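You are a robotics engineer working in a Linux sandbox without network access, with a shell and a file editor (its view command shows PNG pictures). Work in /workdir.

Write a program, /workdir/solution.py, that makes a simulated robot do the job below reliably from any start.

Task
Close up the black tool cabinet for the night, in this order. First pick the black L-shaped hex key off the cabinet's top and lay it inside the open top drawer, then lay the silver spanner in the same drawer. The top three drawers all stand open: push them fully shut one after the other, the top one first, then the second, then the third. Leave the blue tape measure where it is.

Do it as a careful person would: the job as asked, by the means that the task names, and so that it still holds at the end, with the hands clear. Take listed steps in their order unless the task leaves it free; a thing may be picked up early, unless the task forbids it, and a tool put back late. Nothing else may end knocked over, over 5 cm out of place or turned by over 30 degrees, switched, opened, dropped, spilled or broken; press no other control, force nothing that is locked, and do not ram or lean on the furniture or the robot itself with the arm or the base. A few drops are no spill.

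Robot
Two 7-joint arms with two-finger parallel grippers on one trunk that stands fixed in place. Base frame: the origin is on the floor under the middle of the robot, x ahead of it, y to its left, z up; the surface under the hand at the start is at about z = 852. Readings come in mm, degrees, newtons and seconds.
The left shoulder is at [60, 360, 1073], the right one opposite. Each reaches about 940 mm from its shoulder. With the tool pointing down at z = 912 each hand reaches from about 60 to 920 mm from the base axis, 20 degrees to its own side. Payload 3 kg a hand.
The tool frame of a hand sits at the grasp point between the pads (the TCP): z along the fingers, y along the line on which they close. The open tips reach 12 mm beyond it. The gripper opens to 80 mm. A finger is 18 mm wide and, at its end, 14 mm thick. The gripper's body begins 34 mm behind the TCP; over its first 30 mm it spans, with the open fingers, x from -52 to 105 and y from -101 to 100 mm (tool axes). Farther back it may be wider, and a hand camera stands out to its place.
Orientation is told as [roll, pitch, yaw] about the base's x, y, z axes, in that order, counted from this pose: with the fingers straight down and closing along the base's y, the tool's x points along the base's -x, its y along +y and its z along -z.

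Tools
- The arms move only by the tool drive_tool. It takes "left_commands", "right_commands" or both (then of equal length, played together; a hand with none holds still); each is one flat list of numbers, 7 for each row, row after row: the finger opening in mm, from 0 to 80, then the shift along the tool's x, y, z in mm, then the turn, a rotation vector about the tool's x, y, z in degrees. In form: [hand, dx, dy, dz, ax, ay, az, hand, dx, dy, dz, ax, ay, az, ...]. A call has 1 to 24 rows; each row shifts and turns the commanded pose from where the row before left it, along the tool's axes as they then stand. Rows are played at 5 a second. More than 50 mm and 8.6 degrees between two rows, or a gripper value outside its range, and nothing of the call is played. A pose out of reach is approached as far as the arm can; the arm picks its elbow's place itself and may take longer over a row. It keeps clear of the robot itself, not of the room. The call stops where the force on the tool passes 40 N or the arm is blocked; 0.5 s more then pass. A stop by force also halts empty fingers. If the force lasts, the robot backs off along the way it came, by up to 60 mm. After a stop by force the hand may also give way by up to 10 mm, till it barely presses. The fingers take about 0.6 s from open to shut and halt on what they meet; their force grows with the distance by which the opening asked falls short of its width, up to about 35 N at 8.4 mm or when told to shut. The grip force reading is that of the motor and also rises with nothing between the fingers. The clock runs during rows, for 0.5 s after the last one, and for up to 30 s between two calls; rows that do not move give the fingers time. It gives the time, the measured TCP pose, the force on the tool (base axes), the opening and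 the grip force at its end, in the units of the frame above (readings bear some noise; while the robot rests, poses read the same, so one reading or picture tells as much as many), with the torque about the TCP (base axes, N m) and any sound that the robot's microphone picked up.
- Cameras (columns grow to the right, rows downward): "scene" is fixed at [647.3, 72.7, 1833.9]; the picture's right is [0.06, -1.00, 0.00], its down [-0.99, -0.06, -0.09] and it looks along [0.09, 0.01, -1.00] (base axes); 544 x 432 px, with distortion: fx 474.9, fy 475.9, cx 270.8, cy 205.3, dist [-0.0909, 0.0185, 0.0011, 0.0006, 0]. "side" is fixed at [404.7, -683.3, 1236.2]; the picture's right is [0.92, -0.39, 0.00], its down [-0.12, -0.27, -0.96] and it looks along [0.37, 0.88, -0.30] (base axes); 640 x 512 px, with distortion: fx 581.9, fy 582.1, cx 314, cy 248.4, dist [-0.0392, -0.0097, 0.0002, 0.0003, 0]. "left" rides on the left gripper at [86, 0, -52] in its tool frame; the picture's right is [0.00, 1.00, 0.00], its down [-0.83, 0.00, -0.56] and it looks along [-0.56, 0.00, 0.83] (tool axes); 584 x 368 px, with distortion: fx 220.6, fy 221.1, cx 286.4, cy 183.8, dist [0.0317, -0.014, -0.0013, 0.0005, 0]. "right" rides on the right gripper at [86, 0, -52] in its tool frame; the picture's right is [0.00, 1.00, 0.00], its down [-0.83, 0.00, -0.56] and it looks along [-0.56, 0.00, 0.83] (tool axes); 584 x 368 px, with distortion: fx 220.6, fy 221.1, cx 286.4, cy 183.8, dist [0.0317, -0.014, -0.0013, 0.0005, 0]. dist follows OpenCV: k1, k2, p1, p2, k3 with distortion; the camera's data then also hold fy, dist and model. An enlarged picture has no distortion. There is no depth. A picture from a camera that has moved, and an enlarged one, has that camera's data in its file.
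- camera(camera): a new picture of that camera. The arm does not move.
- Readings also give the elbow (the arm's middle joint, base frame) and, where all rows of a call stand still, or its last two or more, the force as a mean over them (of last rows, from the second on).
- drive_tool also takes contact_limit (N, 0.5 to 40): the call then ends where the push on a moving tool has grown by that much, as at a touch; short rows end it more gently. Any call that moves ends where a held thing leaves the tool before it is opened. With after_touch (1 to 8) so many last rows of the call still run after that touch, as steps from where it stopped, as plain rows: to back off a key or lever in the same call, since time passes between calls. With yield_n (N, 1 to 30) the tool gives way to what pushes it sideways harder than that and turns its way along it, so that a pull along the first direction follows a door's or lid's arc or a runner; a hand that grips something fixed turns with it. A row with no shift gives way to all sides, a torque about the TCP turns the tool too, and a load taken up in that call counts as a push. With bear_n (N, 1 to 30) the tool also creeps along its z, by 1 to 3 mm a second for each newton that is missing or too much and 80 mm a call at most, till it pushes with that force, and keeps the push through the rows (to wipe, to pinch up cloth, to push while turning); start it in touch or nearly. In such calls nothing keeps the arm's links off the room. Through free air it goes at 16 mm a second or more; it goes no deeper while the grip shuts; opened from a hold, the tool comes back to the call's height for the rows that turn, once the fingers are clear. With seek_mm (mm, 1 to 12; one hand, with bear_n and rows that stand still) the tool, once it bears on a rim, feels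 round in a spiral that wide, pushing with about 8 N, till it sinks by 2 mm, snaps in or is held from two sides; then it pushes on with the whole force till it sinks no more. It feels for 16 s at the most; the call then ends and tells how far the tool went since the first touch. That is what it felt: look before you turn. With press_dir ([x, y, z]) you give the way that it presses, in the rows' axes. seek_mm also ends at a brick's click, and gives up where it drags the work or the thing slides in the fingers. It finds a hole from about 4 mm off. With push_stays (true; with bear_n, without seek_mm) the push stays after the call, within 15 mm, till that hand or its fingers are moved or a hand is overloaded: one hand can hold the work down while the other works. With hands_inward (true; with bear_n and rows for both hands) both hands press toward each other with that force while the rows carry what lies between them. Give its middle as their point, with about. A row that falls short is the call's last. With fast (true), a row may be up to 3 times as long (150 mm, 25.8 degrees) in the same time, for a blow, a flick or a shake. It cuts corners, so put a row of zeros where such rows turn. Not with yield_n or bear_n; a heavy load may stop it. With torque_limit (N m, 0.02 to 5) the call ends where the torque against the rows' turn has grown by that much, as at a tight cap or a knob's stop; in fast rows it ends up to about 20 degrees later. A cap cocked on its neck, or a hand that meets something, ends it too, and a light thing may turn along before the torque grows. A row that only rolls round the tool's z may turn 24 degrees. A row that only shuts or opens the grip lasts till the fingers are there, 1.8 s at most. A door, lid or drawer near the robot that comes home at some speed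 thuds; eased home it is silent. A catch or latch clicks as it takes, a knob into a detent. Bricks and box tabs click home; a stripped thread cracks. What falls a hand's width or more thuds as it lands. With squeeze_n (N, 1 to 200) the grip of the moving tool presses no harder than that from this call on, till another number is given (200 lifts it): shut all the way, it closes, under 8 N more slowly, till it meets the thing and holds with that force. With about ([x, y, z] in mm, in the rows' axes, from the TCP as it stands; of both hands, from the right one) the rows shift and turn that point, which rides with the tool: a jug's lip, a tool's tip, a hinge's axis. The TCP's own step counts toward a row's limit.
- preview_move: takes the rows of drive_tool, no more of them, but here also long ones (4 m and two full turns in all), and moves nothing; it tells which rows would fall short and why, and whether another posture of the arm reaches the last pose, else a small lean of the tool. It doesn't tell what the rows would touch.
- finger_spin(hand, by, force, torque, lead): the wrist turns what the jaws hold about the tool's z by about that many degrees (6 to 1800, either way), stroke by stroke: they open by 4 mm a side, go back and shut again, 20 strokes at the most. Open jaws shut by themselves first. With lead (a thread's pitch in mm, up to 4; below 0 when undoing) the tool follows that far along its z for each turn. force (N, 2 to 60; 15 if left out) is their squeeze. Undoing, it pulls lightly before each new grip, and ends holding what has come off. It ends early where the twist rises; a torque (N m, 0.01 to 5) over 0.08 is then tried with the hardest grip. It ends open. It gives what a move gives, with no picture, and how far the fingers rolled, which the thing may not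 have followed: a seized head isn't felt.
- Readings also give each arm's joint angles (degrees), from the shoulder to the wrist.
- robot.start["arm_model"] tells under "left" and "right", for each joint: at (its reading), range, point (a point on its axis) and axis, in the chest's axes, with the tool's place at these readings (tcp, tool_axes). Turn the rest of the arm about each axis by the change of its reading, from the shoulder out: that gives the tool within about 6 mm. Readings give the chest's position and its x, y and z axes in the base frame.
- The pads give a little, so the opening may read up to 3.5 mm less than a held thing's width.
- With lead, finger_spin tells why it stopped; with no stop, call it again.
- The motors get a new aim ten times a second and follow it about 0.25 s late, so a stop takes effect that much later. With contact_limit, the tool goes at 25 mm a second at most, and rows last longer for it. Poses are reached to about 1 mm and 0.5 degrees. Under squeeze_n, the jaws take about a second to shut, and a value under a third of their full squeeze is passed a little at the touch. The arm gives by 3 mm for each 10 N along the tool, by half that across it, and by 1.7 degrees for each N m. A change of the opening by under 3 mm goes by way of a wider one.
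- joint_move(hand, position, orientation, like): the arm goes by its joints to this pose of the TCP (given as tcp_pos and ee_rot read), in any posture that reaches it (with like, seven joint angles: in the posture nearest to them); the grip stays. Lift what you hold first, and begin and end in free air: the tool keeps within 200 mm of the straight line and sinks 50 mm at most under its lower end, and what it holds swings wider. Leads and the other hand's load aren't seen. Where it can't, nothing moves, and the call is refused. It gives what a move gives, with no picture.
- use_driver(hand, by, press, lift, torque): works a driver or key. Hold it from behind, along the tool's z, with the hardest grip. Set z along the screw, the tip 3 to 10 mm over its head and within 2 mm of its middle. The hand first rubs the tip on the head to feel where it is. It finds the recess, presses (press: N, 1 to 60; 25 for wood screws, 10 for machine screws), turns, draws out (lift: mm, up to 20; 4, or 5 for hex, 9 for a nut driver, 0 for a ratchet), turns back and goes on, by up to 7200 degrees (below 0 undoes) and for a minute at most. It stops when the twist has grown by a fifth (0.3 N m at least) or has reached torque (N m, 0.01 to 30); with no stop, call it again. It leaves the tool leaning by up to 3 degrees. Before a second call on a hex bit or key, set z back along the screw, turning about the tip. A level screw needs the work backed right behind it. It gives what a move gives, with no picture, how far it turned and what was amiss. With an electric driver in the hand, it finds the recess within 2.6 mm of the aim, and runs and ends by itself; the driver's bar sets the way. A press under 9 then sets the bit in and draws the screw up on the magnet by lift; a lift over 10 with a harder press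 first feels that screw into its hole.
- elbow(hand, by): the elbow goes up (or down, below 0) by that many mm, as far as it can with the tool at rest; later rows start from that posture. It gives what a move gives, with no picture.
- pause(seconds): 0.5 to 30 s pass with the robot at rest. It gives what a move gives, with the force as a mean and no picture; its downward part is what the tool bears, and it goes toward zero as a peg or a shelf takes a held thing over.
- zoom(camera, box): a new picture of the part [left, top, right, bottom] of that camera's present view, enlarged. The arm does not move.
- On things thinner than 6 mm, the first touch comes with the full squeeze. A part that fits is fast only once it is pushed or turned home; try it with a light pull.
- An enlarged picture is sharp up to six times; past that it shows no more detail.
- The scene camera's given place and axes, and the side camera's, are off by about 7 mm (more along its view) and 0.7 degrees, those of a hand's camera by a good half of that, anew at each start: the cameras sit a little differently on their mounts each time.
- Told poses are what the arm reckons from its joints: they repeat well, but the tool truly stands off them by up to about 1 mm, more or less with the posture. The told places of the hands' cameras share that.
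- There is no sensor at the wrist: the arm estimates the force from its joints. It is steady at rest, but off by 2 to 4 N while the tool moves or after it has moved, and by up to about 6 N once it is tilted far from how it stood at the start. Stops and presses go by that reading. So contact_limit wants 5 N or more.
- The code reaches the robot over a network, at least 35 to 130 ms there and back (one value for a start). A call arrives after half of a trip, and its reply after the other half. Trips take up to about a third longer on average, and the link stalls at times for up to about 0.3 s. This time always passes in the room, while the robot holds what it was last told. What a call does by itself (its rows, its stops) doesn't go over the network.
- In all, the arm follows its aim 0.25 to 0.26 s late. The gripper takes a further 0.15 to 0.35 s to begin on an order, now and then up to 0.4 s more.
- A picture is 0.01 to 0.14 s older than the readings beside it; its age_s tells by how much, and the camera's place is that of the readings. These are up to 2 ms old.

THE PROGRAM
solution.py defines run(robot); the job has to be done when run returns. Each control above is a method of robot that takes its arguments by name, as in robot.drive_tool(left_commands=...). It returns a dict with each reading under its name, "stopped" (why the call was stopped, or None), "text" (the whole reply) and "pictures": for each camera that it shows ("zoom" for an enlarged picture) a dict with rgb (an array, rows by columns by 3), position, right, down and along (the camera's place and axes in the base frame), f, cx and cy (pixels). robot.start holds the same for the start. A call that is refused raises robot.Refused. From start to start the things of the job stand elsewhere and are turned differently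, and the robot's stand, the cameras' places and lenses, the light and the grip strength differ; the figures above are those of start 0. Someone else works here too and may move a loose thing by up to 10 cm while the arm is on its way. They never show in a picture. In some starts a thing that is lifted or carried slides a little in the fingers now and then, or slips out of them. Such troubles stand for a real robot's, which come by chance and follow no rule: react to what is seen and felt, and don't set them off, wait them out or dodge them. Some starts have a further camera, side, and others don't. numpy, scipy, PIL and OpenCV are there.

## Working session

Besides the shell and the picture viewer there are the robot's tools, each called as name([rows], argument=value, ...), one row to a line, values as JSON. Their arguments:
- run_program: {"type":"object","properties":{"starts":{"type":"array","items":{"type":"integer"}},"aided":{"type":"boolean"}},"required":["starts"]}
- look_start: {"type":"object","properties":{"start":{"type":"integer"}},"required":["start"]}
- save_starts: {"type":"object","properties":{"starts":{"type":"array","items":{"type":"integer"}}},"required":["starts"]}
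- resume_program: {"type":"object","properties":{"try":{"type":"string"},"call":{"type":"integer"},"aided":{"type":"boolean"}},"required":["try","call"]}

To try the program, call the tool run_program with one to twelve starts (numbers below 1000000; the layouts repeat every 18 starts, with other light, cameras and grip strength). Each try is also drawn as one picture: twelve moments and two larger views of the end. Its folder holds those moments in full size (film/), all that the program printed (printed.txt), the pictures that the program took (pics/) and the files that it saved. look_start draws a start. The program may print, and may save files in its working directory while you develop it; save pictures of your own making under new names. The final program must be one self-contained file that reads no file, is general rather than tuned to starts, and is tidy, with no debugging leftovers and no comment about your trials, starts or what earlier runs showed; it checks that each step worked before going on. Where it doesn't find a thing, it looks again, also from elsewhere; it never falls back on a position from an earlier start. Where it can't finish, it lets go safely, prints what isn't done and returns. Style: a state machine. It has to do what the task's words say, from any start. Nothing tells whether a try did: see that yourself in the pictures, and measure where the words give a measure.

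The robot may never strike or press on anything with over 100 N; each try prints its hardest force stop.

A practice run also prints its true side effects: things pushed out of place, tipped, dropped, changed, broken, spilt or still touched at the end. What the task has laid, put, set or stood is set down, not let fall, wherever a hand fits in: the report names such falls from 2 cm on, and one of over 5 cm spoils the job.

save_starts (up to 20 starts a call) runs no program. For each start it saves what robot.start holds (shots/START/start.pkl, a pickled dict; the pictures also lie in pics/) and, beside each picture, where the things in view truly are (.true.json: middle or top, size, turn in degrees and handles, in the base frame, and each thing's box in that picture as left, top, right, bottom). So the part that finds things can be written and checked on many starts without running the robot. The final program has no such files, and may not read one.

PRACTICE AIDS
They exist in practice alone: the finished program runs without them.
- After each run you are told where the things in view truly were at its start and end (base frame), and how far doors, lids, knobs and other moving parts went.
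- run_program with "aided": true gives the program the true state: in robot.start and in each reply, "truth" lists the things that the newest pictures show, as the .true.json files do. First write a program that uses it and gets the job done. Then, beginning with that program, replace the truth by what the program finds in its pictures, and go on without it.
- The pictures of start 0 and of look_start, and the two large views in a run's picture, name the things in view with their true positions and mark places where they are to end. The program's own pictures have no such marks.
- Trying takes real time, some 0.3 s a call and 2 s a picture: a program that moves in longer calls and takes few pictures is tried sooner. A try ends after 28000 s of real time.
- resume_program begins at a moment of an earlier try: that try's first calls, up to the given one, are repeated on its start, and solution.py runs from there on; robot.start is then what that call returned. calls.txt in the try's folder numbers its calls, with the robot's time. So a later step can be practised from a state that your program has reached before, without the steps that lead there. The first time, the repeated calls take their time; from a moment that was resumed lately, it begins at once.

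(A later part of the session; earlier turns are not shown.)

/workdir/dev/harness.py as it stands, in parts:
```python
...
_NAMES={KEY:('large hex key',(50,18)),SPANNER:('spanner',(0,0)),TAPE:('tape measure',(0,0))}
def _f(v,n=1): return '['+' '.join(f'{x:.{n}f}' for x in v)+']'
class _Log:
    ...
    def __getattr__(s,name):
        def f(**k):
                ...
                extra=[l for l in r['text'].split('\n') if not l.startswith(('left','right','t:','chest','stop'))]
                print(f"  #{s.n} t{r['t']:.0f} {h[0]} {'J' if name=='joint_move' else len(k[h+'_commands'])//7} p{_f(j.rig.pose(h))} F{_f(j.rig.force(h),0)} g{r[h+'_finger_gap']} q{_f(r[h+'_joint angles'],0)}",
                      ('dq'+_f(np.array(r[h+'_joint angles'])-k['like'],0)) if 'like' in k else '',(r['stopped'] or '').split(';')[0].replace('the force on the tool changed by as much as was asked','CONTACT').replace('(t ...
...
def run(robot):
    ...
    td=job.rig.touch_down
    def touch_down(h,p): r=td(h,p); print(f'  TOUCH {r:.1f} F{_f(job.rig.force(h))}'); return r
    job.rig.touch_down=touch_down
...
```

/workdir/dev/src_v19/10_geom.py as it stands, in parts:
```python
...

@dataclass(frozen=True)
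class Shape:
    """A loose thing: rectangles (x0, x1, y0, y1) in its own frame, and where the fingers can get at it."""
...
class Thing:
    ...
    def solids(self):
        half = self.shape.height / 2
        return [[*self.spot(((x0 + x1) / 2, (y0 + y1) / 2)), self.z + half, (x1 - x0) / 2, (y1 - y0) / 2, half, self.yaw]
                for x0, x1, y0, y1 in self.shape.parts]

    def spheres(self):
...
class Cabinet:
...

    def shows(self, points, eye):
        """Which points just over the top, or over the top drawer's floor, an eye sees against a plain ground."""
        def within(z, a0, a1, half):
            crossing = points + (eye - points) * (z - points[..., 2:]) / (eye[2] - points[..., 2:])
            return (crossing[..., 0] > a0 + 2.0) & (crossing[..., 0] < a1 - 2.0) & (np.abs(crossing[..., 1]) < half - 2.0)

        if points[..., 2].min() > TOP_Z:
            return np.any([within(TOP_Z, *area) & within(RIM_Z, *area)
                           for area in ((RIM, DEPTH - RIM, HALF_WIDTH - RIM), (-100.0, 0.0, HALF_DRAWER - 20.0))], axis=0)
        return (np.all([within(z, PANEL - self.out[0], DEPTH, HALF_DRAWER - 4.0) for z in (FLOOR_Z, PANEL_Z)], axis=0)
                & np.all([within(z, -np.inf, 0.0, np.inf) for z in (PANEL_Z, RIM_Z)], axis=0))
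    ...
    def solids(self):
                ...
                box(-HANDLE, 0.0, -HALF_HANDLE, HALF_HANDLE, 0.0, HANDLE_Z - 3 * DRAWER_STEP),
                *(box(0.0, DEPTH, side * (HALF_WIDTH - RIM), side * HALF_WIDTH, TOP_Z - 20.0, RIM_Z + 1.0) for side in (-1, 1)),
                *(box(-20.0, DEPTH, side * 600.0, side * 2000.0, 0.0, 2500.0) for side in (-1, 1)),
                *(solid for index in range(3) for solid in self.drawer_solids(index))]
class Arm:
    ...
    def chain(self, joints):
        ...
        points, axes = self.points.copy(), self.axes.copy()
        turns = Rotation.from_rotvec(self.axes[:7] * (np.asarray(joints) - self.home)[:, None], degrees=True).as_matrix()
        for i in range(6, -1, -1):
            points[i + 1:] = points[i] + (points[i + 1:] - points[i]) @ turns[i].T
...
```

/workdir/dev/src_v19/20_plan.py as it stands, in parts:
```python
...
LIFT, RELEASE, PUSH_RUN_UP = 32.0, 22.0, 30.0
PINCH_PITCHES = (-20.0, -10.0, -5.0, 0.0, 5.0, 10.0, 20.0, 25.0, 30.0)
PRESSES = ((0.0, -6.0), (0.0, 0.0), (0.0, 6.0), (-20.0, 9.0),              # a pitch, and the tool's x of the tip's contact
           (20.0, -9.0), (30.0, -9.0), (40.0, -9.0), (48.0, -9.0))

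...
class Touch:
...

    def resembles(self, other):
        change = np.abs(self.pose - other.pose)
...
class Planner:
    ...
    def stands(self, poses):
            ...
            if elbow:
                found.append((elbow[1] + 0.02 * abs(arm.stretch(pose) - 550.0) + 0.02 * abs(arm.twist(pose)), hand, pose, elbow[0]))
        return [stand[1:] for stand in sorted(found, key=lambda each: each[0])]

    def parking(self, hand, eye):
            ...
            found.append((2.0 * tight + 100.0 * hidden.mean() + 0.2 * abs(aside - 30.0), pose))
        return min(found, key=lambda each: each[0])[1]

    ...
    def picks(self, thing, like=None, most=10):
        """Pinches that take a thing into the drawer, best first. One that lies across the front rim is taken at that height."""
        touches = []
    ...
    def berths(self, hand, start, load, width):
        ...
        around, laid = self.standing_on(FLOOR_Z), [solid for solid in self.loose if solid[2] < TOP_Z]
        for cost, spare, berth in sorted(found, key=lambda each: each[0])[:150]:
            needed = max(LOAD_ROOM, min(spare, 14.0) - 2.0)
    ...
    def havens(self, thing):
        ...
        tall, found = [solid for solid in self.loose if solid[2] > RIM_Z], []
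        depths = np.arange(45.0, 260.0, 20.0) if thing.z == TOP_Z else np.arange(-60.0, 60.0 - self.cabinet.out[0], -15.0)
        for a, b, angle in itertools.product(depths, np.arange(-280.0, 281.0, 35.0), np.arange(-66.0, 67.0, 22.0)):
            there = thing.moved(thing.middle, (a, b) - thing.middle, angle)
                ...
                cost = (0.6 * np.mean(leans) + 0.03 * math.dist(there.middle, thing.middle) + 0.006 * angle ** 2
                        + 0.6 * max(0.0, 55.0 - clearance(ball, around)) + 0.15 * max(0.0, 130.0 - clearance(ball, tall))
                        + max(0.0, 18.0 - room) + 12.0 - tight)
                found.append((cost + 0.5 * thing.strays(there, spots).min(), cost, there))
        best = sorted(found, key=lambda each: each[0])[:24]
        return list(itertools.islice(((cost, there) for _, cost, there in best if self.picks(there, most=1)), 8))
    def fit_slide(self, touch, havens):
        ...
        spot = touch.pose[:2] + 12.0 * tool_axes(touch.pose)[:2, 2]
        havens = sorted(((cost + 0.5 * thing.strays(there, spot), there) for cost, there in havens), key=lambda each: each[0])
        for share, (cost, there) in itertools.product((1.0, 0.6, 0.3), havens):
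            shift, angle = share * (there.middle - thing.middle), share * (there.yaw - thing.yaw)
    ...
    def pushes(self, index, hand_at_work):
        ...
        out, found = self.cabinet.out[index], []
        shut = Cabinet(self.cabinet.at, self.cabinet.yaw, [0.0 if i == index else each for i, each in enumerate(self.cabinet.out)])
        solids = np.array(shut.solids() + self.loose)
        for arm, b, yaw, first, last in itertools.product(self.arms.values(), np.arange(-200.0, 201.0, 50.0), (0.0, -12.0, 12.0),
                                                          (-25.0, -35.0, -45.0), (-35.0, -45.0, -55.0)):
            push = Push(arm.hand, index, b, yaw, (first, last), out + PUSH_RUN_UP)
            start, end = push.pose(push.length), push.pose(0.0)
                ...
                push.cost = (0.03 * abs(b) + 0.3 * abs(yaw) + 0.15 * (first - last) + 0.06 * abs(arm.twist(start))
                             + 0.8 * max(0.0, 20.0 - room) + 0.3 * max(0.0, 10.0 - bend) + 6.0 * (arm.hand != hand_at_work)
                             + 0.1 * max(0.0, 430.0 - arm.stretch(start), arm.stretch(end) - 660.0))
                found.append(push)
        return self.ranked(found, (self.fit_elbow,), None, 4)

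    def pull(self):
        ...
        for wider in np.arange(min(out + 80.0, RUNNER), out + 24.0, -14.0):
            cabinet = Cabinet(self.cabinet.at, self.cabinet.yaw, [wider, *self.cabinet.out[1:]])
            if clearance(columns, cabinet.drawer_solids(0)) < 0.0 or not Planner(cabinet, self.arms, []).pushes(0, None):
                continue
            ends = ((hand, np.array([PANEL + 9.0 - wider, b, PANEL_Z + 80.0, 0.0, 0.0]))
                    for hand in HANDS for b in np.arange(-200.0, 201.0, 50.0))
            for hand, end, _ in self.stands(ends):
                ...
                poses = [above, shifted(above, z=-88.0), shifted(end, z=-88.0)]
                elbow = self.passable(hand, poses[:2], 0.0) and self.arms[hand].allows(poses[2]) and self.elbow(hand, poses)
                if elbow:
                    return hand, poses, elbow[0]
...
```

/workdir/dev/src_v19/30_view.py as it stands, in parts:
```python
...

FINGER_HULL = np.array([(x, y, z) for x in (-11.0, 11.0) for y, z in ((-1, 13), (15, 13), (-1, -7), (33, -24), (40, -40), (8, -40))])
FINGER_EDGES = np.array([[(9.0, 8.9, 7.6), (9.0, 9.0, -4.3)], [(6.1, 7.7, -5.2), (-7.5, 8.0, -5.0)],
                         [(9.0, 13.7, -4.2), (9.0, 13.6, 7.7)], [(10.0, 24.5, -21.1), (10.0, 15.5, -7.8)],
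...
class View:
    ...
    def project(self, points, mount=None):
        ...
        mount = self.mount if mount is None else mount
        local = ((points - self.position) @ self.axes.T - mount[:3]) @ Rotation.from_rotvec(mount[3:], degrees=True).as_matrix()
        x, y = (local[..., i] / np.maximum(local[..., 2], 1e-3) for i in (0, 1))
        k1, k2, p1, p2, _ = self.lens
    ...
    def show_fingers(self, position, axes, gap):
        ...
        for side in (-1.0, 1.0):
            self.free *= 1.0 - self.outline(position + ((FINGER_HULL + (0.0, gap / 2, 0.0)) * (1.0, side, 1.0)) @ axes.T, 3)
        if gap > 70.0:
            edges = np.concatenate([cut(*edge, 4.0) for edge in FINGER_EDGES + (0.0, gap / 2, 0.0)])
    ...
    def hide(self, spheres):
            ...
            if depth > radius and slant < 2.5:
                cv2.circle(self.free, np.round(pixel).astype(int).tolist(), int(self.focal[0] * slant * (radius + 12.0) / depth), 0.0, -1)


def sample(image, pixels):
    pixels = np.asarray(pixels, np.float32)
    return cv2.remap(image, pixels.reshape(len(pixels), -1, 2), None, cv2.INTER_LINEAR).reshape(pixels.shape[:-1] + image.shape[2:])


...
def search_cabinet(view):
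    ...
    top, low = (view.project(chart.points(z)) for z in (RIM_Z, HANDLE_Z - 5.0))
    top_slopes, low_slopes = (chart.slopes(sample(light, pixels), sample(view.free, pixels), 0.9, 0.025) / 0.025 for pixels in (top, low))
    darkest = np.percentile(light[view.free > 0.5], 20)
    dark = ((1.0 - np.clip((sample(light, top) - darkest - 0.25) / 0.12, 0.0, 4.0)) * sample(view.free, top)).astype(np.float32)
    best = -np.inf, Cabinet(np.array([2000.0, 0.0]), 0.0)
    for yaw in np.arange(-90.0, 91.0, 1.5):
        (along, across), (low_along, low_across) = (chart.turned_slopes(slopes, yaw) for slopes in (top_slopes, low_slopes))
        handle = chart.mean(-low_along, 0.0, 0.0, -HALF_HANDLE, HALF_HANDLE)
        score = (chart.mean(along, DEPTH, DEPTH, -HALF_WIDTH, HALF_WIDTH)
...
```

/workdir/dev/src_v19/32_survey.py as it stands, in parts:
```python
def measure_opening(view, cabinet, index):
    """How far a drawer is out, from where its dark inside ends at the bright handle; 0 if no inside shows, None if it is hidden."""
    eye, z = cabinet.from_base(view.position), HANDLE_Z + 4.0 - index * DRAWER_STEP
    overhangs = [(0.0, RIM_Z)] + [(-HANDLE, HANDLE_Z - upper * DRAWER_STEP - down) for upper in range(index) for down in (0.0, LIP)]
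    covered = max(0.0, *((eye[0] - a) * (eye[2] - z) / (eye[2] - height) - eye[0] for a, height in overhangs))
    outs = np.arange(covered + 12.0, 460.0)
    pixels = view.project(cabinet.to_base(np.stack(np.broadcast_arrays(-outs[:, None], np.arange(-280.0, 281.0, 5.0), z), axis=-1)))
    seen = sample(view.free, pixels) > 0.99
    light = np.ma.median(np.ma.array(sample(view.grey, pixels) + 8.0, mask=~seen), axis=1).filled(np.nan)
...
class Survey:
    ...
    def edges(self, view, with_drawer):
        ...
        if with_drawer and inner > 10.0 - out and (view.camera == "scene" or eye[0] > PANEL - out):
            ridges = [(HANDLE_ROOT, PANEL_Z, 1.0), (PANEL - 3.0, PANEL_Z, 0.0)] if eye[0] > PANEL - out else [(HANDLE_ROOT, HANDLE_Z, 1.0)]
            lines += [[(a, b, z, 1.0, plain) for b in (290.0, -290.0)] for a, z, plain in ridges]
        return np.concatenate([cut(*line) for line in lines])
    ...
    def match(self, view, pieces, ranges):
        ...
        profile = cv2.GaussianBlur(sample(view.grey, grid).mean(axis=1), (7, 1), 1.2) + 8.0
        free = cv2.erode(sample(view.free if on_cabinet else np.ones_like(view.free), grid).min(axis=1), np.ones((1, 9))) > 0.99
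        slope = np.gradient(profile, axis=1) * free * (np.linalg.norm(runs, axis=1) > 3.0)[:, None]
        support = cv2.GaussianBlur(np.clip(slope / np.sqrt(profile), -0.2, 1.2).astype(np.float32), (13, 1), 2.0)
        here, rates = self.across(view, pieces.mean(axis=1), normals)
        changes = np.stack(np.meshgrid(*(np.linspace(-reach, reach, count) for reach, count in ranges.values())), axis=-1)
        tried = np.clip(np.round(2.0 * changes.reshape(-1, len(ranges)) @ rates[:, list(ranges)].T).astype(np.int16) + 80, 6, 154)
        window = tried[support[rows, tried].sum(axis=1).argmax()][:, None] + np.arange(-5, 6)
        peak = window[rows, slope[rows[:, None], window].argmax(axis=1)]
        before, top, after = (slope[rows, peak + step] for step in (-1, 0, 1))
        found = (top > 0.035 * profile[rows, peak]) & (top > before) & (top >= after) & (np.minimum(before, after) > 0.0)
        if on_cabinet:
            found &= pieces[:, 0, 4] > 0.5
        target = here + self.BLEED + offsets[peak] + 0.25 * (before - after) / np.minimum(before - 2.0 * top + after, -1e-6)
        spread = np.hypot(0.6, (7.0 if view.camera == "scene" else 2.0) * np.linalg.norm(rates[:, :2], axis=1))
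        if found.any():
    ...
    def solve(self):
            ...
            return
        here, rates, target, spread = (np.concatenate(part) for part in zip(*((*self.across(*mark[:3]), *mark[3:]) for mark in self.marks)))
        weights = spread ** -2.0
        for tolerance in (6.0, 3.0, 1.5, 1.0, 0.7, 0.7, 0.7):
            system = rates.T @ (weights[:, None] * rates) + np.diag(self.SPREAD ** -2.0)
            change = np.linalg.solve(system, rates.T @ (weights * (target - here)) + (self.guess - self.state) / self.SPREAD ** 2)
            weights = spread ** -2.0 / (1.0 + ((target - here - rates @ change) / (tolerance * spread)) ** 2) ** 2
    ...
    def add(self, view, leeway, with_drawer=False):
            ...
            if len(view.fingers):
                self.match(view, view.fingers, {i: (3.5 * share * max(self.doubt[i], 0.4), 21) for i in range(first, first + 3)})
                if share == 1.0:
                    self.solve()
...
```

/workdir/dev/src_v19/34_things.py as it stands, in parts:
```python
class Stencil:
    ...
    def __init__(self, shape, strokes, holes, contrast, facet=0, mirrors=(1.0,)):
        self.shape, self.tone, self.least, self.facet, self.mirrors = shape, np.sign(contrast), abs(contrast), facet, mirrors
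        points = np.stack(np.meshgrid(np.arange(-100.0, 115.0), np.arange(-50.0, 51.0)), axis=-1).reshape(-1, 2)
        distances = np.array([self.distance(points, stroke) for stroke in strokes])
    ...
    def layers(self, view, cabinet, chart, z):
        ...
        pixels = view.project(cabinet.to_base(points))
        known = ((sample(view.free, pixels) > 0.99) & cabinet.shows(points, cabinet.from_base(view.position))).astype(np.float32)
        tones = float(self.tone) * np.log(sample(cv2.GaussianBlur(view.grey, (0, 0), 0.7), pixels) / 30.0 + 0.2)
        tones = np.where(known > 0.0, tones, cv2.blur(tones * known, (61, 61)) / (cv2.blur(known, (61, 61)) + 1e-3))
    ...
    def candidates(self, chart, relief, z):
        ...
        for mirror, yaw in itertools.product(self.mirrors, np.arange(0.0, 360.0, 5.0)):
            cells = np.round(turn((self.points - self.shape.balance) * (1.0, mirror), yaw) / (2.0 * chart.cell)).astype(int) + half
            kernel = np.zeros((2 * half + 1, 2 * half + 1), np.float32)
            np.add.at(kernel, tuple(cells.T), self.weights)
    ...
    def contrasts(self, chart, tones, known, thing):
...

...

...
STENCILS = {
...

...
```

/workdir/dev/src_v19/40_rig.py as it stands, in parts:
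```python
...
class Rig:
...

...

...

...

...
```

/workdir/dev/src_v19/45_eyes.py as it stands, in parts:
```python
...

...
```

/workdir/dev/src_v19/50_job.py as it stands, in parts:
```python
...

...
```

```bash
cd /workdir/dev; cat > tidy1.py <<'E'
from ed import rep
G,P,V,S,T,R,E_,J='10_geom.py','20_plan.py','30_view.py','32_survey.py','34_things.py','40_rig.py','45_eyes.py','50_job.py'
rep(G,'''        half = self.shape.height / 2
        return [[*self.spot(((x0 + x1) / 2, (y0 + y1) / 2)), self.z + half, (x1 - x0) / 2, (y1 - y0) / 2, half, self.yaw]
                for x0, x1, y0, y1 in self.shape.parts]
''','''        boxes = (box(*part, self.z, self.z + self.shape.height) for part in self.shape.parts)
        return [[*self.spot(each[:2]), *each[2:6], self.yaw] for each in boxes]
''')
rep(G,'''            return (crossing[..., 0] > a0 + 2.0) & (crossing[..., 0] < a1 - 2.0) & (np.abs(crossing[..., 1]) < half - 2.0)
''','''            a, b = crossing[..., 0], crossing[..., 1]
            return (a > a0 + 2.0) & (a < a1 - 2.0) & (np.abs(b) < half - 2.0)
''')
rep(G,'''            return np.any([within(TOP_Z, *area) & within(RIM_Z, *area)
                           for area in ((RIM, DEPTH - RIM, HALF_WIDTH - RIM), (-100.0, 0.0, HALF_DRAWER - 20.0))], axis=0)
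''','''            areas = (RIM, DEPTH - RIM, HALF_WIDTH - RIM), (-100.0, 0.0, HALF_DRAWER - 20.0)
            return np.any([within(TOP_Z, *area) & within(RIM_Z, *area) for area in areas], axis=0)
''')
rep(G,'''side * HALF_WIDTH, TOP_Z - 20.0, RIM_Z + 1.0) for side in (-1, 1)),''','''side * HALF_WIDTH, TOP_Z - 20.0, RIM_Z + 1.0)
                  for side in (-1, 1)),''')
rep(G,'''        turns = Rotation.from_rotvec(self.axes[:7] * (np.asarray(joints) - self.home)[:, None], degrees=True).as_matrix()
''','''        changes = np.asarray(joints) - self.home
        turns = Rotation.from_rotvec(self.axes[:7] * changes[:, None], degrees=True).as_matrix()
''')
rep(P,'''PRESSES = ((0.0, -6.0), (0.0, 0.0), (0.0, 6.0), (-20.0, 9.0),              # a pitch, and the tool's x of the tip's contact
''','''PRESSES = ((0.0, -6.0), (0.0, 0.0), (0.0, 6.0), (-20.0, 9.0),    # a pitch, and the tool's x where the tips touch
''')
rep(P,'''                found.append((elbow[1] + 0.02 * abs(arm.stretch(pose) - 550.0) + 0.02 * abs(arm.twist(pose)), hand, pose, elbow[0]))
''','''                cost = elbow[1] + 0.02 * abs(arm.stretch(pose) - 550.0) + 0.02 * abs(arm.twist(pose))
                found.append((cost, hand, pose, elbow[0]))
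''')
rep(P,'''"""Pinches that take a thing into the drawer, best first. One that lies across the front rim is taken at that height."""''',
'''"""Pinches that take a thing into the drawer, best first; at the rim's height if it lies across that."""''')
rep(P,'''        depths = np.arange(45.0, 260.0, 20.0) if thing.z == TOP_Z else np.arange(-60.0, 60.0 - self.cabinet.out[0], -15.0)
''','''        depths = np.arange(45.0, 260.0, 20.0) if thing.z == TOP_Z else -np.arange(60.0, self.cabinet.out[0] - 60, 15.0)
''')
rep(P,'''                        + 0.6 * max(0.0, 55.0 - clearance(ball, around)) + 0.15 * max(0.0, 130.0 - clearance(ball, tall))
                        + max(0.0, 18.0 - room) + 12.0 - tight)
''','''                        + 0.6 * max(0.0, 55.0 - clearance(ball, around)) + max(0.0, 18.0 - room)
                        + 0.15 * max(0.0, 130.0 - clearance(ball, tall)) + 12.0 - tight)
''')
rep(P,'''        havens = sorted(((cost + 0.5 * thing.strays(there, spot), there) for cost, there in havens), key=lambda each: each[0])
''','''        havens = cheapest((cost + 0.5 * thing.strays(there, spot), there) for cost, there in havens)
''')
rep(P,'''@dataclass
class Touch:''','''def cheapest(entries):
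    """Entries that begin with their cost, in the order of it."""
    return sorted(entries, key=lambda entry: entry[0])


@dataclass
class Touch:''')
rep(P,'for stand in sorted(found, key=lambda each: each[0])]','for stand in cheapest(found)]')
rep(P,'return min(found, key=lambda each: each[0])[1]','return cheapest(found)[0][1]')
rep(P,'in sorted(found, key=lambda each: each[0])[:150]:','in cheapest(found)[:150]:')
rep(P,'best = sorted(found, key=lambda each: each[0])[:24]','best = cheapest(found)[:24]')
rep(P,'''        shut = Cabinet(self.cabinet.at, self.cabinet.yaw, [0.0 if i == index else each for i, each in enumerate(self.cabinet.out)])
        solids = np.array(shut.solids() + self.loose)
        for arm, b, yaw, first, last in itertools.product(self.arms.values(), np.arange(-200.0, 201.0, 50.0), (0.0, -12.0, 12.0),
                                                          (-25.0, -35.0, -45.0), (-35.0, -45.0, -55.0)):
''','''        solids = np.array(self.cabinet.with_drawer(index, 0.0).solids() + self.loose)
        for arm, b, yaw, first, last in itertools.product(
                self.arms.values(), ALONG_HANDLE, (0.0, -12.0, 12.0), (-25.0, -35.0, -45.0), (-35.0, -45.0, -55.0)):
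''')
rep(P,'PINCH_PITCHES =','ALONG_HANDLE = np.arange(-200.0, 201.0, 50.0)\nPINCH_PITCHES =')
rep(G,'''    def shows(self, points, eye):''','''    def with_drawer(self, index, out):
        return replace(self, out=[out if i == index else each for i, each in enumerate(self.out)])

    def shows(self, points, eye):''')
rep(P,'''                             + 0.8 * max(0.0, 20.0 - room) + 0.3 * max(0.0, 10.0 - bend) + 6.0 * (arm.hand != hand_at_work)
                             + 0.1 * max(0.0, 430.0 - arm.stretch(start), arm.stretch(end) - 660.0))
''','''                             + 0.8 * max(0.0, 20.0 - room) + 0.3 * max(0.0, 10.0 - bend)
                             + 0.1 * max(0.0, 430.0 - arm.stretch(start), arm.stretch(end) - 660.0)
                             + 6.0 * (arm.hand != hand_at_work))
''')
rep(P,'''            cabinet = Cabinet(self.cabinet.at, self.cabinet.yaw, [wider, *self.cabinet.out[1:]])
            if clearance(columns, cabinet.drawer_solids(0)) < 0.0 or not Planner(cabinet, self.arms, []).pushes(0, None):
''','''            then = self.cabinet.with_drawer(0, wider)
            if clearance(columns, then.drawer_solids(0)) < 0.0 or not Planner(then, self.arms, []).pushes(0, None):
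''')
rep(P,'for hand in HANDS for b in np.arange(-200.0, 201.0, 50.0))','for hand in HANDS for b in ALONG_HANDLE)')
rep(P,'''                elbow = self.passable(hand, poses[:2], 0.0) and self.arms[hand].allows(poses[2]) and self.elbow(hand, poses)
''','''                clear = self.passable(hand, poses[:2], 0.0) and self.arms[hand].allows(poses[2])
                elbow = clear and self.elbow(hand, poses)
''')
rep(V,'''for x in (-11.0, 11.0) for y, z in ((-1, 13)''','''for x in (-11.0, 11.0)
                        for y, z in ((-1, 13)''')
rep(V,'''        local = ((points - self.position) @ self.axes.T - mount[:3]) @ Rotation.from_rotvec(mount[3:], degrees=True).as_matrix()
''','''        askew = Rotation.from_rotvec(mount[3:], degrees=True).as_matrix()
        local = ((points - self.position) @ self.axes.T - mount[:3]) @ askew
''')
rep(V,'''            self.free *= 1.0 - self.outline(position + ((FINGER_HULL + (0.0, gap / 2, 0.0)) * (1.0, side, 1.0)) @ axes.T, 3)
''','''            hull = (FINGER_HULL + (0.0, gap / 2, 0.0)) * (1.0, side, 1.0)
            self.free *= 1.0 - self.outline(position + hull @ axes.T, 3)
''')
rep(V,'''                cv2.circle(self.free, np.round(pixel).astype(int).tolist(), int(self.focal[0] * slant * (radius + 12.0) / depth), 0.0, -1)
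''','''                size = int(self.focal[0] * slant * (radius + 12.0) / depth)
                cv2.circle(self.free, np.round(pixel).astype(int).tolist(), size, 0.0, -1)
''')
rep(V,'''    return cv2.remap(image, pixels.reshape(len(pixels), -1, 2), None, cv2.INTER_LINEAR).reshape(pixels.shape[:-1] + image.shape[2:])
''','''    values = cv2.remap(image, pixels.reshape(len(pixels), -1, 2), None, cv2.INTER_LINEAR)
    return values.reshape(pixels.shape[:-1] + image.shape[2:])
''')
rep(V,'''    top_slopes, low_slopes = (chart.slopes(sample(light, pixels), sample(view.free, pixels), 0.9, 0.025) / 0.025 for pixels in (top, low))
''','''    top_slopes, low_slopes = (chart.slopes(sample(light, pixels), sample(view.free, pixels), 0.9, 0.025) / 0.025
                              for pixels in (top, low))
''')
rep(V,'''    dark = ((1.0 - np.clip((sample(light, top) - darkest - 0.25) / 0.12, 0.0, 4.0)) * sample(view.free, top)).astype(np.float32)
''','''    brighter = np.clip((sample(light, top) - darkest - 0.25) / 0.12, 0.0, 4.0)
    dark = ((1.0 - brighter) * sample(view.free, top)).astype(np.float32)
''')
rep(V,'''        (along, across), (low_along, low_across) = (chart.turned_slopes(slopes, yaw) for slopes in (top_slopes, low_slopes))
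''','''        along, across = chart.turned_slopes(top_slopes, yaw)
        low_along, low_across = chart.turned_slopes(low_slopes, yaw)
''')
rep(S,'''    """How far a drawer is out, from where its dark inside ends at the bright handle; 0 if no inside shows, None if it is hidden."""
''','''    """How far a drawer is out, from where its dark inside ends at the bright handle.

    Gives 0 if no inside shows, and None if the place is hidden.
    """
''')
rep(S,'''down) for upper in range(index) for down in (0.0, LIP)]''','''down)
                                  for upper in range(index) for down in (0.0, LIP)]''')
rep(S,'''    pixels = view.project(cabinet.to_base(np.stack(np.broadcast_arrays(-outs[:, None], np.arange(-280.0, 281.0, 5.0), z), axis=-1)))
''','''    grid = np.stack(np.broadcast_arrays(-outs[:, None], np.arange(-280.0, 281.0, 5.0), z), axis=-1)
    pixels = view.project(cabinet.to_base(grid))
''')
rep(S,'''            ridges = [(HANDLE_ROOT, PANEL_Z, 1.0), (PANEL - 3.0, PANEL_Z, 0.0)] if eye[0] > PANEL - out else [(HANDLE_ROOT, HANDLE_Z, 1.0)]
''','''            ridges = ([(HANDLE_ROOT, PANEL_Z, 1.0), (PANEL - 3.0, PANEL_Z, 0.0)] if eye[0] > PANEL - out
                      else [(HANDLE_ROOT, HANDLE_Z, 1.0)])
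''')
rep(S,'''        free = cv2.erode(sample(view.free if on_cabinet else np.ones_like(view.free), grid).min(axis=1), np.ones((1, 9))) > 0.99
''','''        in_sight = sample(view.free if on_cabinet else np.ones_like(view.free), grid).min(axis=1)
        free = cv2.erode(in_sight, np.ones((1, 9))) > 0.99
''')
rep(S,'''        changes = np.stack(np.meshgrid(*(np.linspace(-reach, reach, count) for reach, count in ranges.values())), axis=-1)
        tried = np.clip(np.round(2.0 * changes.reshape(-1, len(ranges)) @ rates[:, list(ranges)].T).astype(np.int16) + 80, 6, 154)
''','''        steps = (np.linspace(-reach, reach, count) for reach, count in ranges.values())
        changes = np.stack(np.meshgrid(*steps), axis=-1).reshape(-1, len(ranges))
        tried = np.clip(np.round(2.0 * changes @ rates[:, list(ranges)].T).astype(np.int16) + 80, 6, 154)
''')
rep(S,'''        found = (top > 0.035 * profile[rows, peak]) & (top > before) & (top >= after) & (np.minimum(before, after) > 0.0)
''','''        found = (top > 0.035 * profile[rows, peak]) & (top > before) & (top >= after) & (before > 0.0) & (after > 0.0)
''')
rep(S,'''        target = here + self.BLEED + offsets[peak] + 0.25 * (before - after) / np.minimum(before - 2.0 * top + after, -1e-6)
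''','''        fraction = 0.25 * (before - after) / np.minimum(before - 2.0 * top + after, -1e-6)
        target = here + self.BLEED + offsets[peak] + fraction
''')
rep(S,'''        here, rates, target, spread = (np.concatenate(part) for part in zip(*((*self.across(*mark[:3]), *mark[3:]) for mark in self.marks)))
        weights = spread ** -2.0
''','''        parts = zip(*((*self.across(*mark[:3]), *mark[3:]) for mark in self.marks))
        here, rates, target, spread = (np.concatenate(part) for part in parts)
        weights, prior = spread ** -2.0, (self.guess - self.state) / self.SPREAD ** 2
''')
rep(S,'''(target - here)) + (self.guess - self.state) / self.SPREAD ** 2)''','''(target - here)) + prior)''')
rep(S,'''                self.match(view, view.fingers, {i: (3.5 * share * max(self.doubt[i], 0.4), 21) for i in range(first, first + 3)})
''','''                ranges = {i: (3.5 * share * max(self.doubt[i], 0.4), 21) for i in range(first, first + 3)}
                self.match(view, view.fingers, ranges)
''')
rep(T,'''        self.shape, self.tone, self.least, self.facet, self.mirrors = shape, np.sign(contrast), abs(contrast), facet, mirrors
''','''        self.shape, self.facet, self.mirrors = shape, facet, mirrors
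        self.tone, self.least = np.sign(contrast), abs(contrast)
''')
rep(T,'''        known = ((sample(view.free, pixels) > 0.99) & cabinet.shows(points, cabinet.from_base(view.position))).astype(np.float32)
''','''        shown = cabinet.shows(points, cabinet.from_base(view.position))
        known = (shown & (sample(view.free, pixels) > 0.99)).astype(np.float32)
''')
rep(T,'''            cells = np.round(turn((self.points - self.shape.balance) * (1.0, mirror), yaw) / (2.0 * chart.cell)).astype(int) + half
''','''            points = turn((self.points - self.shape.balance) * (1.0, mirror), yaw)
            cells = np.round(points / (2.0 * chart.cell)).astype(int) + half
''')
rep(T,'''        return [6.0 * np.tanh((tones[body & seen].mean() - max(tones[flank & seen].mean() for flank in flanks)) / (6.0 * self.least))
                for body, flanks in zip(self.bodies, self.flanks)
                if seen[body].mean() > 0.4 and all(seen[flank].mean() > 0.2 for flank in flanks)]
''','''        steps = [tones[body & seen].mean() - max(tones[flank & seen].mean() for flank in flanks)
                 for body, flanks in zip(self.bodies, self.flanks)
                 if seen[body].mean() > 0.4 and all(seen[flank].mean() > 0.2 for flank in flanks)]
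        return [6.0 * np.tanh(step / (6.0 * self.least)) for step in steps]
''')
rep(T,'''        return changed(minimize(misfit, np.zeros(3), method="Nelder-Mead",
                                options={"initial_simplex": np.r_[[[-0.5] * 3], 2.0 * np.eye(3)], "xatol": 0.1, "fatol": 1.0}).x)
''','''        options = {"initial_simplex": np.r_[[[-0.5] * 3], 2.0 * np.eye(3)], "xatol": 0.1, "fatol": 1.0}
        return changed(minimize(misfit, np.zeros(3), method="Nelder-Mead", options=options).x)
''')
rep(T,'''(0, 8, 0, 36, 4.8)), (), -0.09, facet=9, mirrors=(1.0, -1.0)),''','''(0, 8, 0, 36, 4.8)),
                 (), -0.09, facet=9, mirrors=(1.0, -1.0)),''')
rep(T,'''        return [(radius * np.cos(angle) - 2.5, side * y, 33.0 + radius * np.sin(angle)) for radius, y in rings for angle in angles]

    side, image = np.sign(turn(eye[:2] - tape.at, -tape.yaw)[1]), np.zeros(chart.places.shape[:2], np.float32)
    for blue, points in ((1.0, drum((25.5, -15.0), (24.5, -18.0))), (0.0, drum((26.0, -15.0), (32.5, -10.0), (32.5, 10.0), (26.0, 15.0))),
                         (1.0, drum((25.5, 15.0), (24.5, 18.0))), (0.3, drum((14.0, 18.0))),
                         (1.0, [(x, y, height) for x, height in ((13.0, 66.0), (24.0, 66.0), (29.0, 56.0)) for y in (-7.0, 7.0)])):
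''','''        return [(radius * np.cos(angle) - 2.5, side * y, 33.0 + radius * np.sin(angle))
                for radius, y in rings for angle in angles]

    side, image = np.sign(turn(eye[:2] - tape.at, -tape.yaw)[1]), np.zeros(chart.places.shape[:2], np.float32)
    far_disc, near_disc = drum((25.5, -15.0), (24.5, -18.0)), drum((25.5, 15.0), (24.5, 18.0))
    case, label = drum((26.0, -15.0), (32.5, -10.0), (32.5, 10.0), (26.0, 15.0)), drum((14.0, 18.0))
    button = [(x, y, height) for x, height in ((13.0, 66.0), (24.0, 66.0), (29.0, 56.0)) for y in (-7.0, 7.0)]
    for blue, points in ((1.0, far_disc), (0.0, case), (1.0, near_disc), (0.3, label), (1.0, button)):
''')
rep(T,'''    blue = (np.clip((blue - np.median(sample(blue, pixels)[known]) - 0.12) / 0.25, 0.0, 1.0) * view.free).astype(np.float32)
''','''    cast = np.median(sample(blue, pixels)[known])
    blue = (np.clip((blue - cast - 0.12) / 0.25, 0.0, 1.0) * view.free).astype(np.float32)
''')
rep(R,'''        spheres = np.r_[self.arms[hand].links(self.joints(hand)), carried(np.r_[BODY, finger_spheres(self.gap(hand))], self.pose(hand))]
''','''        gripper = carried(np.r_[BODY, finger_spheres(self.gap(hand))], self.pose(hand))
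        spheres = np.r_[self.arms[hand].links(self.joints(hand)), gripper]
''')
rep(R,'''    def force(self, hand):
        return turn(self.now[f"{hand}_wrist_force"], -self.cabinet.yaw)

''','')
rep(R,'''            axes = turn(tool_axes(pose).T, self.cabinet.yaw).T
            try:
                return self.call("joint_move", hand=hand, position=self.cabinet.to_base(pose[:3]).tolist(), like=joints.tolist(),
                                 orientation=Rotation.from_matrix(axes @ TOOL_DOWN).as_euler("xyz", degrees=True).tolist())["stopped"]
''','''            position, axes = self.to_base(pose)
            angles = Rotation.from_matrix(axes @ TOOL_DOWN).as_euler("xyz", degrees=True)
            try:
                return self.call("joint_move", hand=hand, position=position.tolist(), orientation=angles.tolist(),
                                 like=joints.tolist())["stopped"]
''')
rep(R,'''            to_position, to_axes = self.cabinet.to_base(pose[:3]), turn(tool_axes(pose).T, self.cabinet.yaw).T
''','''            to_position, to_axes = self.to_base(pose)
''')
rep(R,'''    def joints(self, hand):''','''    def to_base(self, pose):
        """A pose's TCP and tool axes in the base frame."""
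        return self.cabinet.to_base(pose[:3]), turn(tool_axes(pose).T, self.cabinet.yaw).T

    def joints(self, hand):''')
rep(E_,'''        return self.view("scene", self.rig.robot.zoom(camera="scene", box=[*low.tolist(), *high.tolist()])["pictures"]["zoom"])
''','''        reply = self.rig.robot.zoom(camera="scene", box=[*low.tolist(), *high.tolist()])
        return self.view("scene", reply["pictures"]["zoom"])
''')
rep(J,'''State.SEEK: 14, State.APPROACH: 30, State.AIM: 40, State.SHUT: 4}''','''State.SEEK: 14,
              State.APPROACH: 30, State.AIM: 40, State.SHUT: 4}''')
rep(J,'''        else:
            print("The three drawers are shut.", *(self.mishaps or ["The hex key and the spanner are laid in the top one."]))
''','''        elif self.mishaps:
            print("The three drawers are shut, but not all is done.", *self.mishaps)
        else:
            print("The hex key and the spanner are laid in the top drawer, and the three drawers are shut.")
''')
rep(J,'''        stands = self.planner().stands((hand, np.array([a, b, TRAVEL_Z - 10.0, -SIDE[hand] * yaw, 0.0])) for hand in HANDS
                                       for a, yaw in ((0.0, 155.0), (30.0, 125.0)) for b in (-240.0, -150.0, -50.0, 50.0, 150.0, 240.0))
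''','''        choices = itertools.product(HANDS, ((0.0, 155.0), (30.0, 125.0)), (-240.0, -150.0, -50.0, 50.0, 150.0, 240.0))
        stands = self.planner().stands((hand, np.array([a, b, TRAVEL_Z - 10.0, -SIDE[hand] * yaw, 0.0]))
                                       for hand, (a, yaw), b in choices)
''')
rep(J,'''yaw, 34.0])) for hand in HANDS for yaw in (135.0, 180.0, 225.0)))''','''yaw, 34.0]))
                for hand in HANDS for yaw in (135.0, 180.0, 225.0)))''')
rep(J,'''            end = self.rig.pose(hand)
            self.eyes.things[touch.thing.shape] = touch.thing.moved(touch.pose[:2], end[:2] - touch.pose[:2], end[3] - touch.pose[3])
''','''            self.eyes.things[touch.thing.shape] = touch.taken_to(self.rig.pose(hand))
''')
rep(J,'''        laid = touch.thing.moved(touch.pose[:2], berth[:2] - touch.pose[:2], berth[3] - touch.pose[3])
        laid.z = FLOOR_Z
        self.eyes.things[laid.shape] = laid
''','''        self.eyes.things[touch.thing.shape] = replace(touch.taken_to(berth), z=FLOOR_Z)
''')
rep(P,'''    def resembles(self, other):''','''    def taken_to(self, pose):
        """The thing, once it has gone along with the hand to a pose on the same level."""
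        return self.thing.moved(self.pose[:2], pose[:2] - self.pose[:2], pose[3] - self.pose[3])

    def resembles(self, other):''')
rep(J,'''        found = any(self.eyes.scan(view, shape, z, place, 230.0) for z in (TOP_Z, FLOOR_Z)[::1 if place[0] > 0.0 else -1])
        return State.APPROACH if found else State.SEEK
''','''        levels = (TOP_Z, FLOOR_Z) if place[0] > 0.0 else (FLOOR_Z, TOP_Z)
        return State.APPROACH if any(self.eyes.scan(view, shape, z, place, 230.0) for z in levels) else State.SEEK
''')
rep(J,'''            if not self.eyes.scan(self.eyes.close_up(-self.rig.cabinet.out[0], 0.0, FLOOR_Z), laid.shape, FLOOR_Z, laid.middle, 200.0):
''','''            view = self.eyes.close_up(-self.rig.cabinet.out[0], 0.0, FLOOR_Z)
            if not self.eyes.scan(view, laid.shape, FLOOR_Z, laid.middle, 200.0):
''')
rep(J,'''        if not self.travel(hand, push.pose(push.length), push.swivel, 0.0) or not self.rig.reaches(hand, push.stations[1:]):
''','''        if not (self.travel(hand, push.stations[0], push.swivel, 0.0) and self.rig.reaches(hand, push.stations[1:])):
''')
E
python3 tidy1.py && ./build.sh && python3 lint.py; awk 'length>120 {print FILENAME":"FNR": "$0}' src/*.py; python3 snap.py snap_b.txt; diff snap_a.txt snap_b.txt && echo SAME
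sed -i 's/j\.rig\.force(h)/_force(j.rig,h)/; s/job\.rig\.force(h)/_force(job.rig,h)/' harness.py; sed -i 's/^def _f(v,n=1)/def _force(rig,h): return turn(rig.now[h+"_wrist_force"],-rig.cabinet.yaw)\n&/' harness.py; grep -n "force" harness.py | cut -c1-120
```

```text
attrs never read set()
1791 lines; over 120: 0 max 120
SAME
14:def _force(rig,h): return turn(rig.now[h+"_wrist_force"],-rig.cabinet.yaw)
36:                print(f"  #{s.n} t{r['t']:.0f} {h[0]} {'J' if name=='joint_move' else len(k[h+'_commands'])//7} p{_f(
37:                      ('dq'+_f(np.array(r[h+'_joint angles'])-k['like'],0)) if 'like' in k else '',(r['stopped'] or '
82:    def touch_down(h,p): r=td(h,p); print(f'  TOUCH {r:.1f} F{_f(_force(job.rig,h))}'); return r
111:            g=g[0]; print('  PLAN forced',g.hand,_f(g.pose,0),'->',_f(g.way[0],0),_f(th.middle,0),f'{th.yaw:.0f}'); 
```

```bash
cd /workdir/dev; ls; cat build.sh mkdev.sh; ./build.sh; wc -l sol.py; python3 lint.py; ls /workdir; ls /workdir/runs 2>/dev/null | tail
```

```text
brief.sh
build.sh
cases.py
common.py
ed.py
exp1.py
fails0.pkl
fails1.pkl
harness.py
kp.py
lint.py
m1.png
m2.png
mkdev.sh
mlib.py
mont.py
mounts.pkl
mounts2.pkl
moves.py
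mv0.txt
mv1.txt
o0.txt
o1.txt
o2.txt
plot.py
rect.py
rect2.py
rect3.py
rl.py
show.py
snap.py
snap_a.txt
snap_b.txt
sol.py
someone.py
sp.py
src
src_v15
src_v17
src_v19
summ.py
t1.py
t2.py
t3.py
t4.py
t5.py
t6.py
t7.py
t8.py
t9.py
tdbg.py
tdbg2.py
tdims.py
tdims2.py
tfail.py
tfail2.py
tfind.py
tfl.py
tgrip.py
tgrip2.py
tidy1.py
tk.py
tm.py
tmove.py
tpark.py
tpatch.py
tplan.py
tprof.py
treach.py
tsee.py
tsl.py
tslip.py
tstand.py
ttape.py
ttape2.py
#!/bin/bash
cd /workdir/dev; cat src/*.py > sol.py
#!/bin/bash
# mkdev.sh [inject words] [seed] [range]
cd /workdir/dev; ./build.sh; (cat sol.py; echo; echo "_INJECT='$1'; _SEED=${2:-0}; _RANGE=(${3:-5,50})"; cat harness.py) > ../solution.py; python3 -c "import ast;ast.parse(open('/workdir/solution.py').read())"
1790 sol.py
attrs never read set()
1791 lines; over 120: 0 max 120
dev
pics
runs
shots
solution.py
start0
018_start12
018_start16
018_start17
018_start2
018_start5
018_start6
018_start7
018_start8
019_start0
019_start4
```

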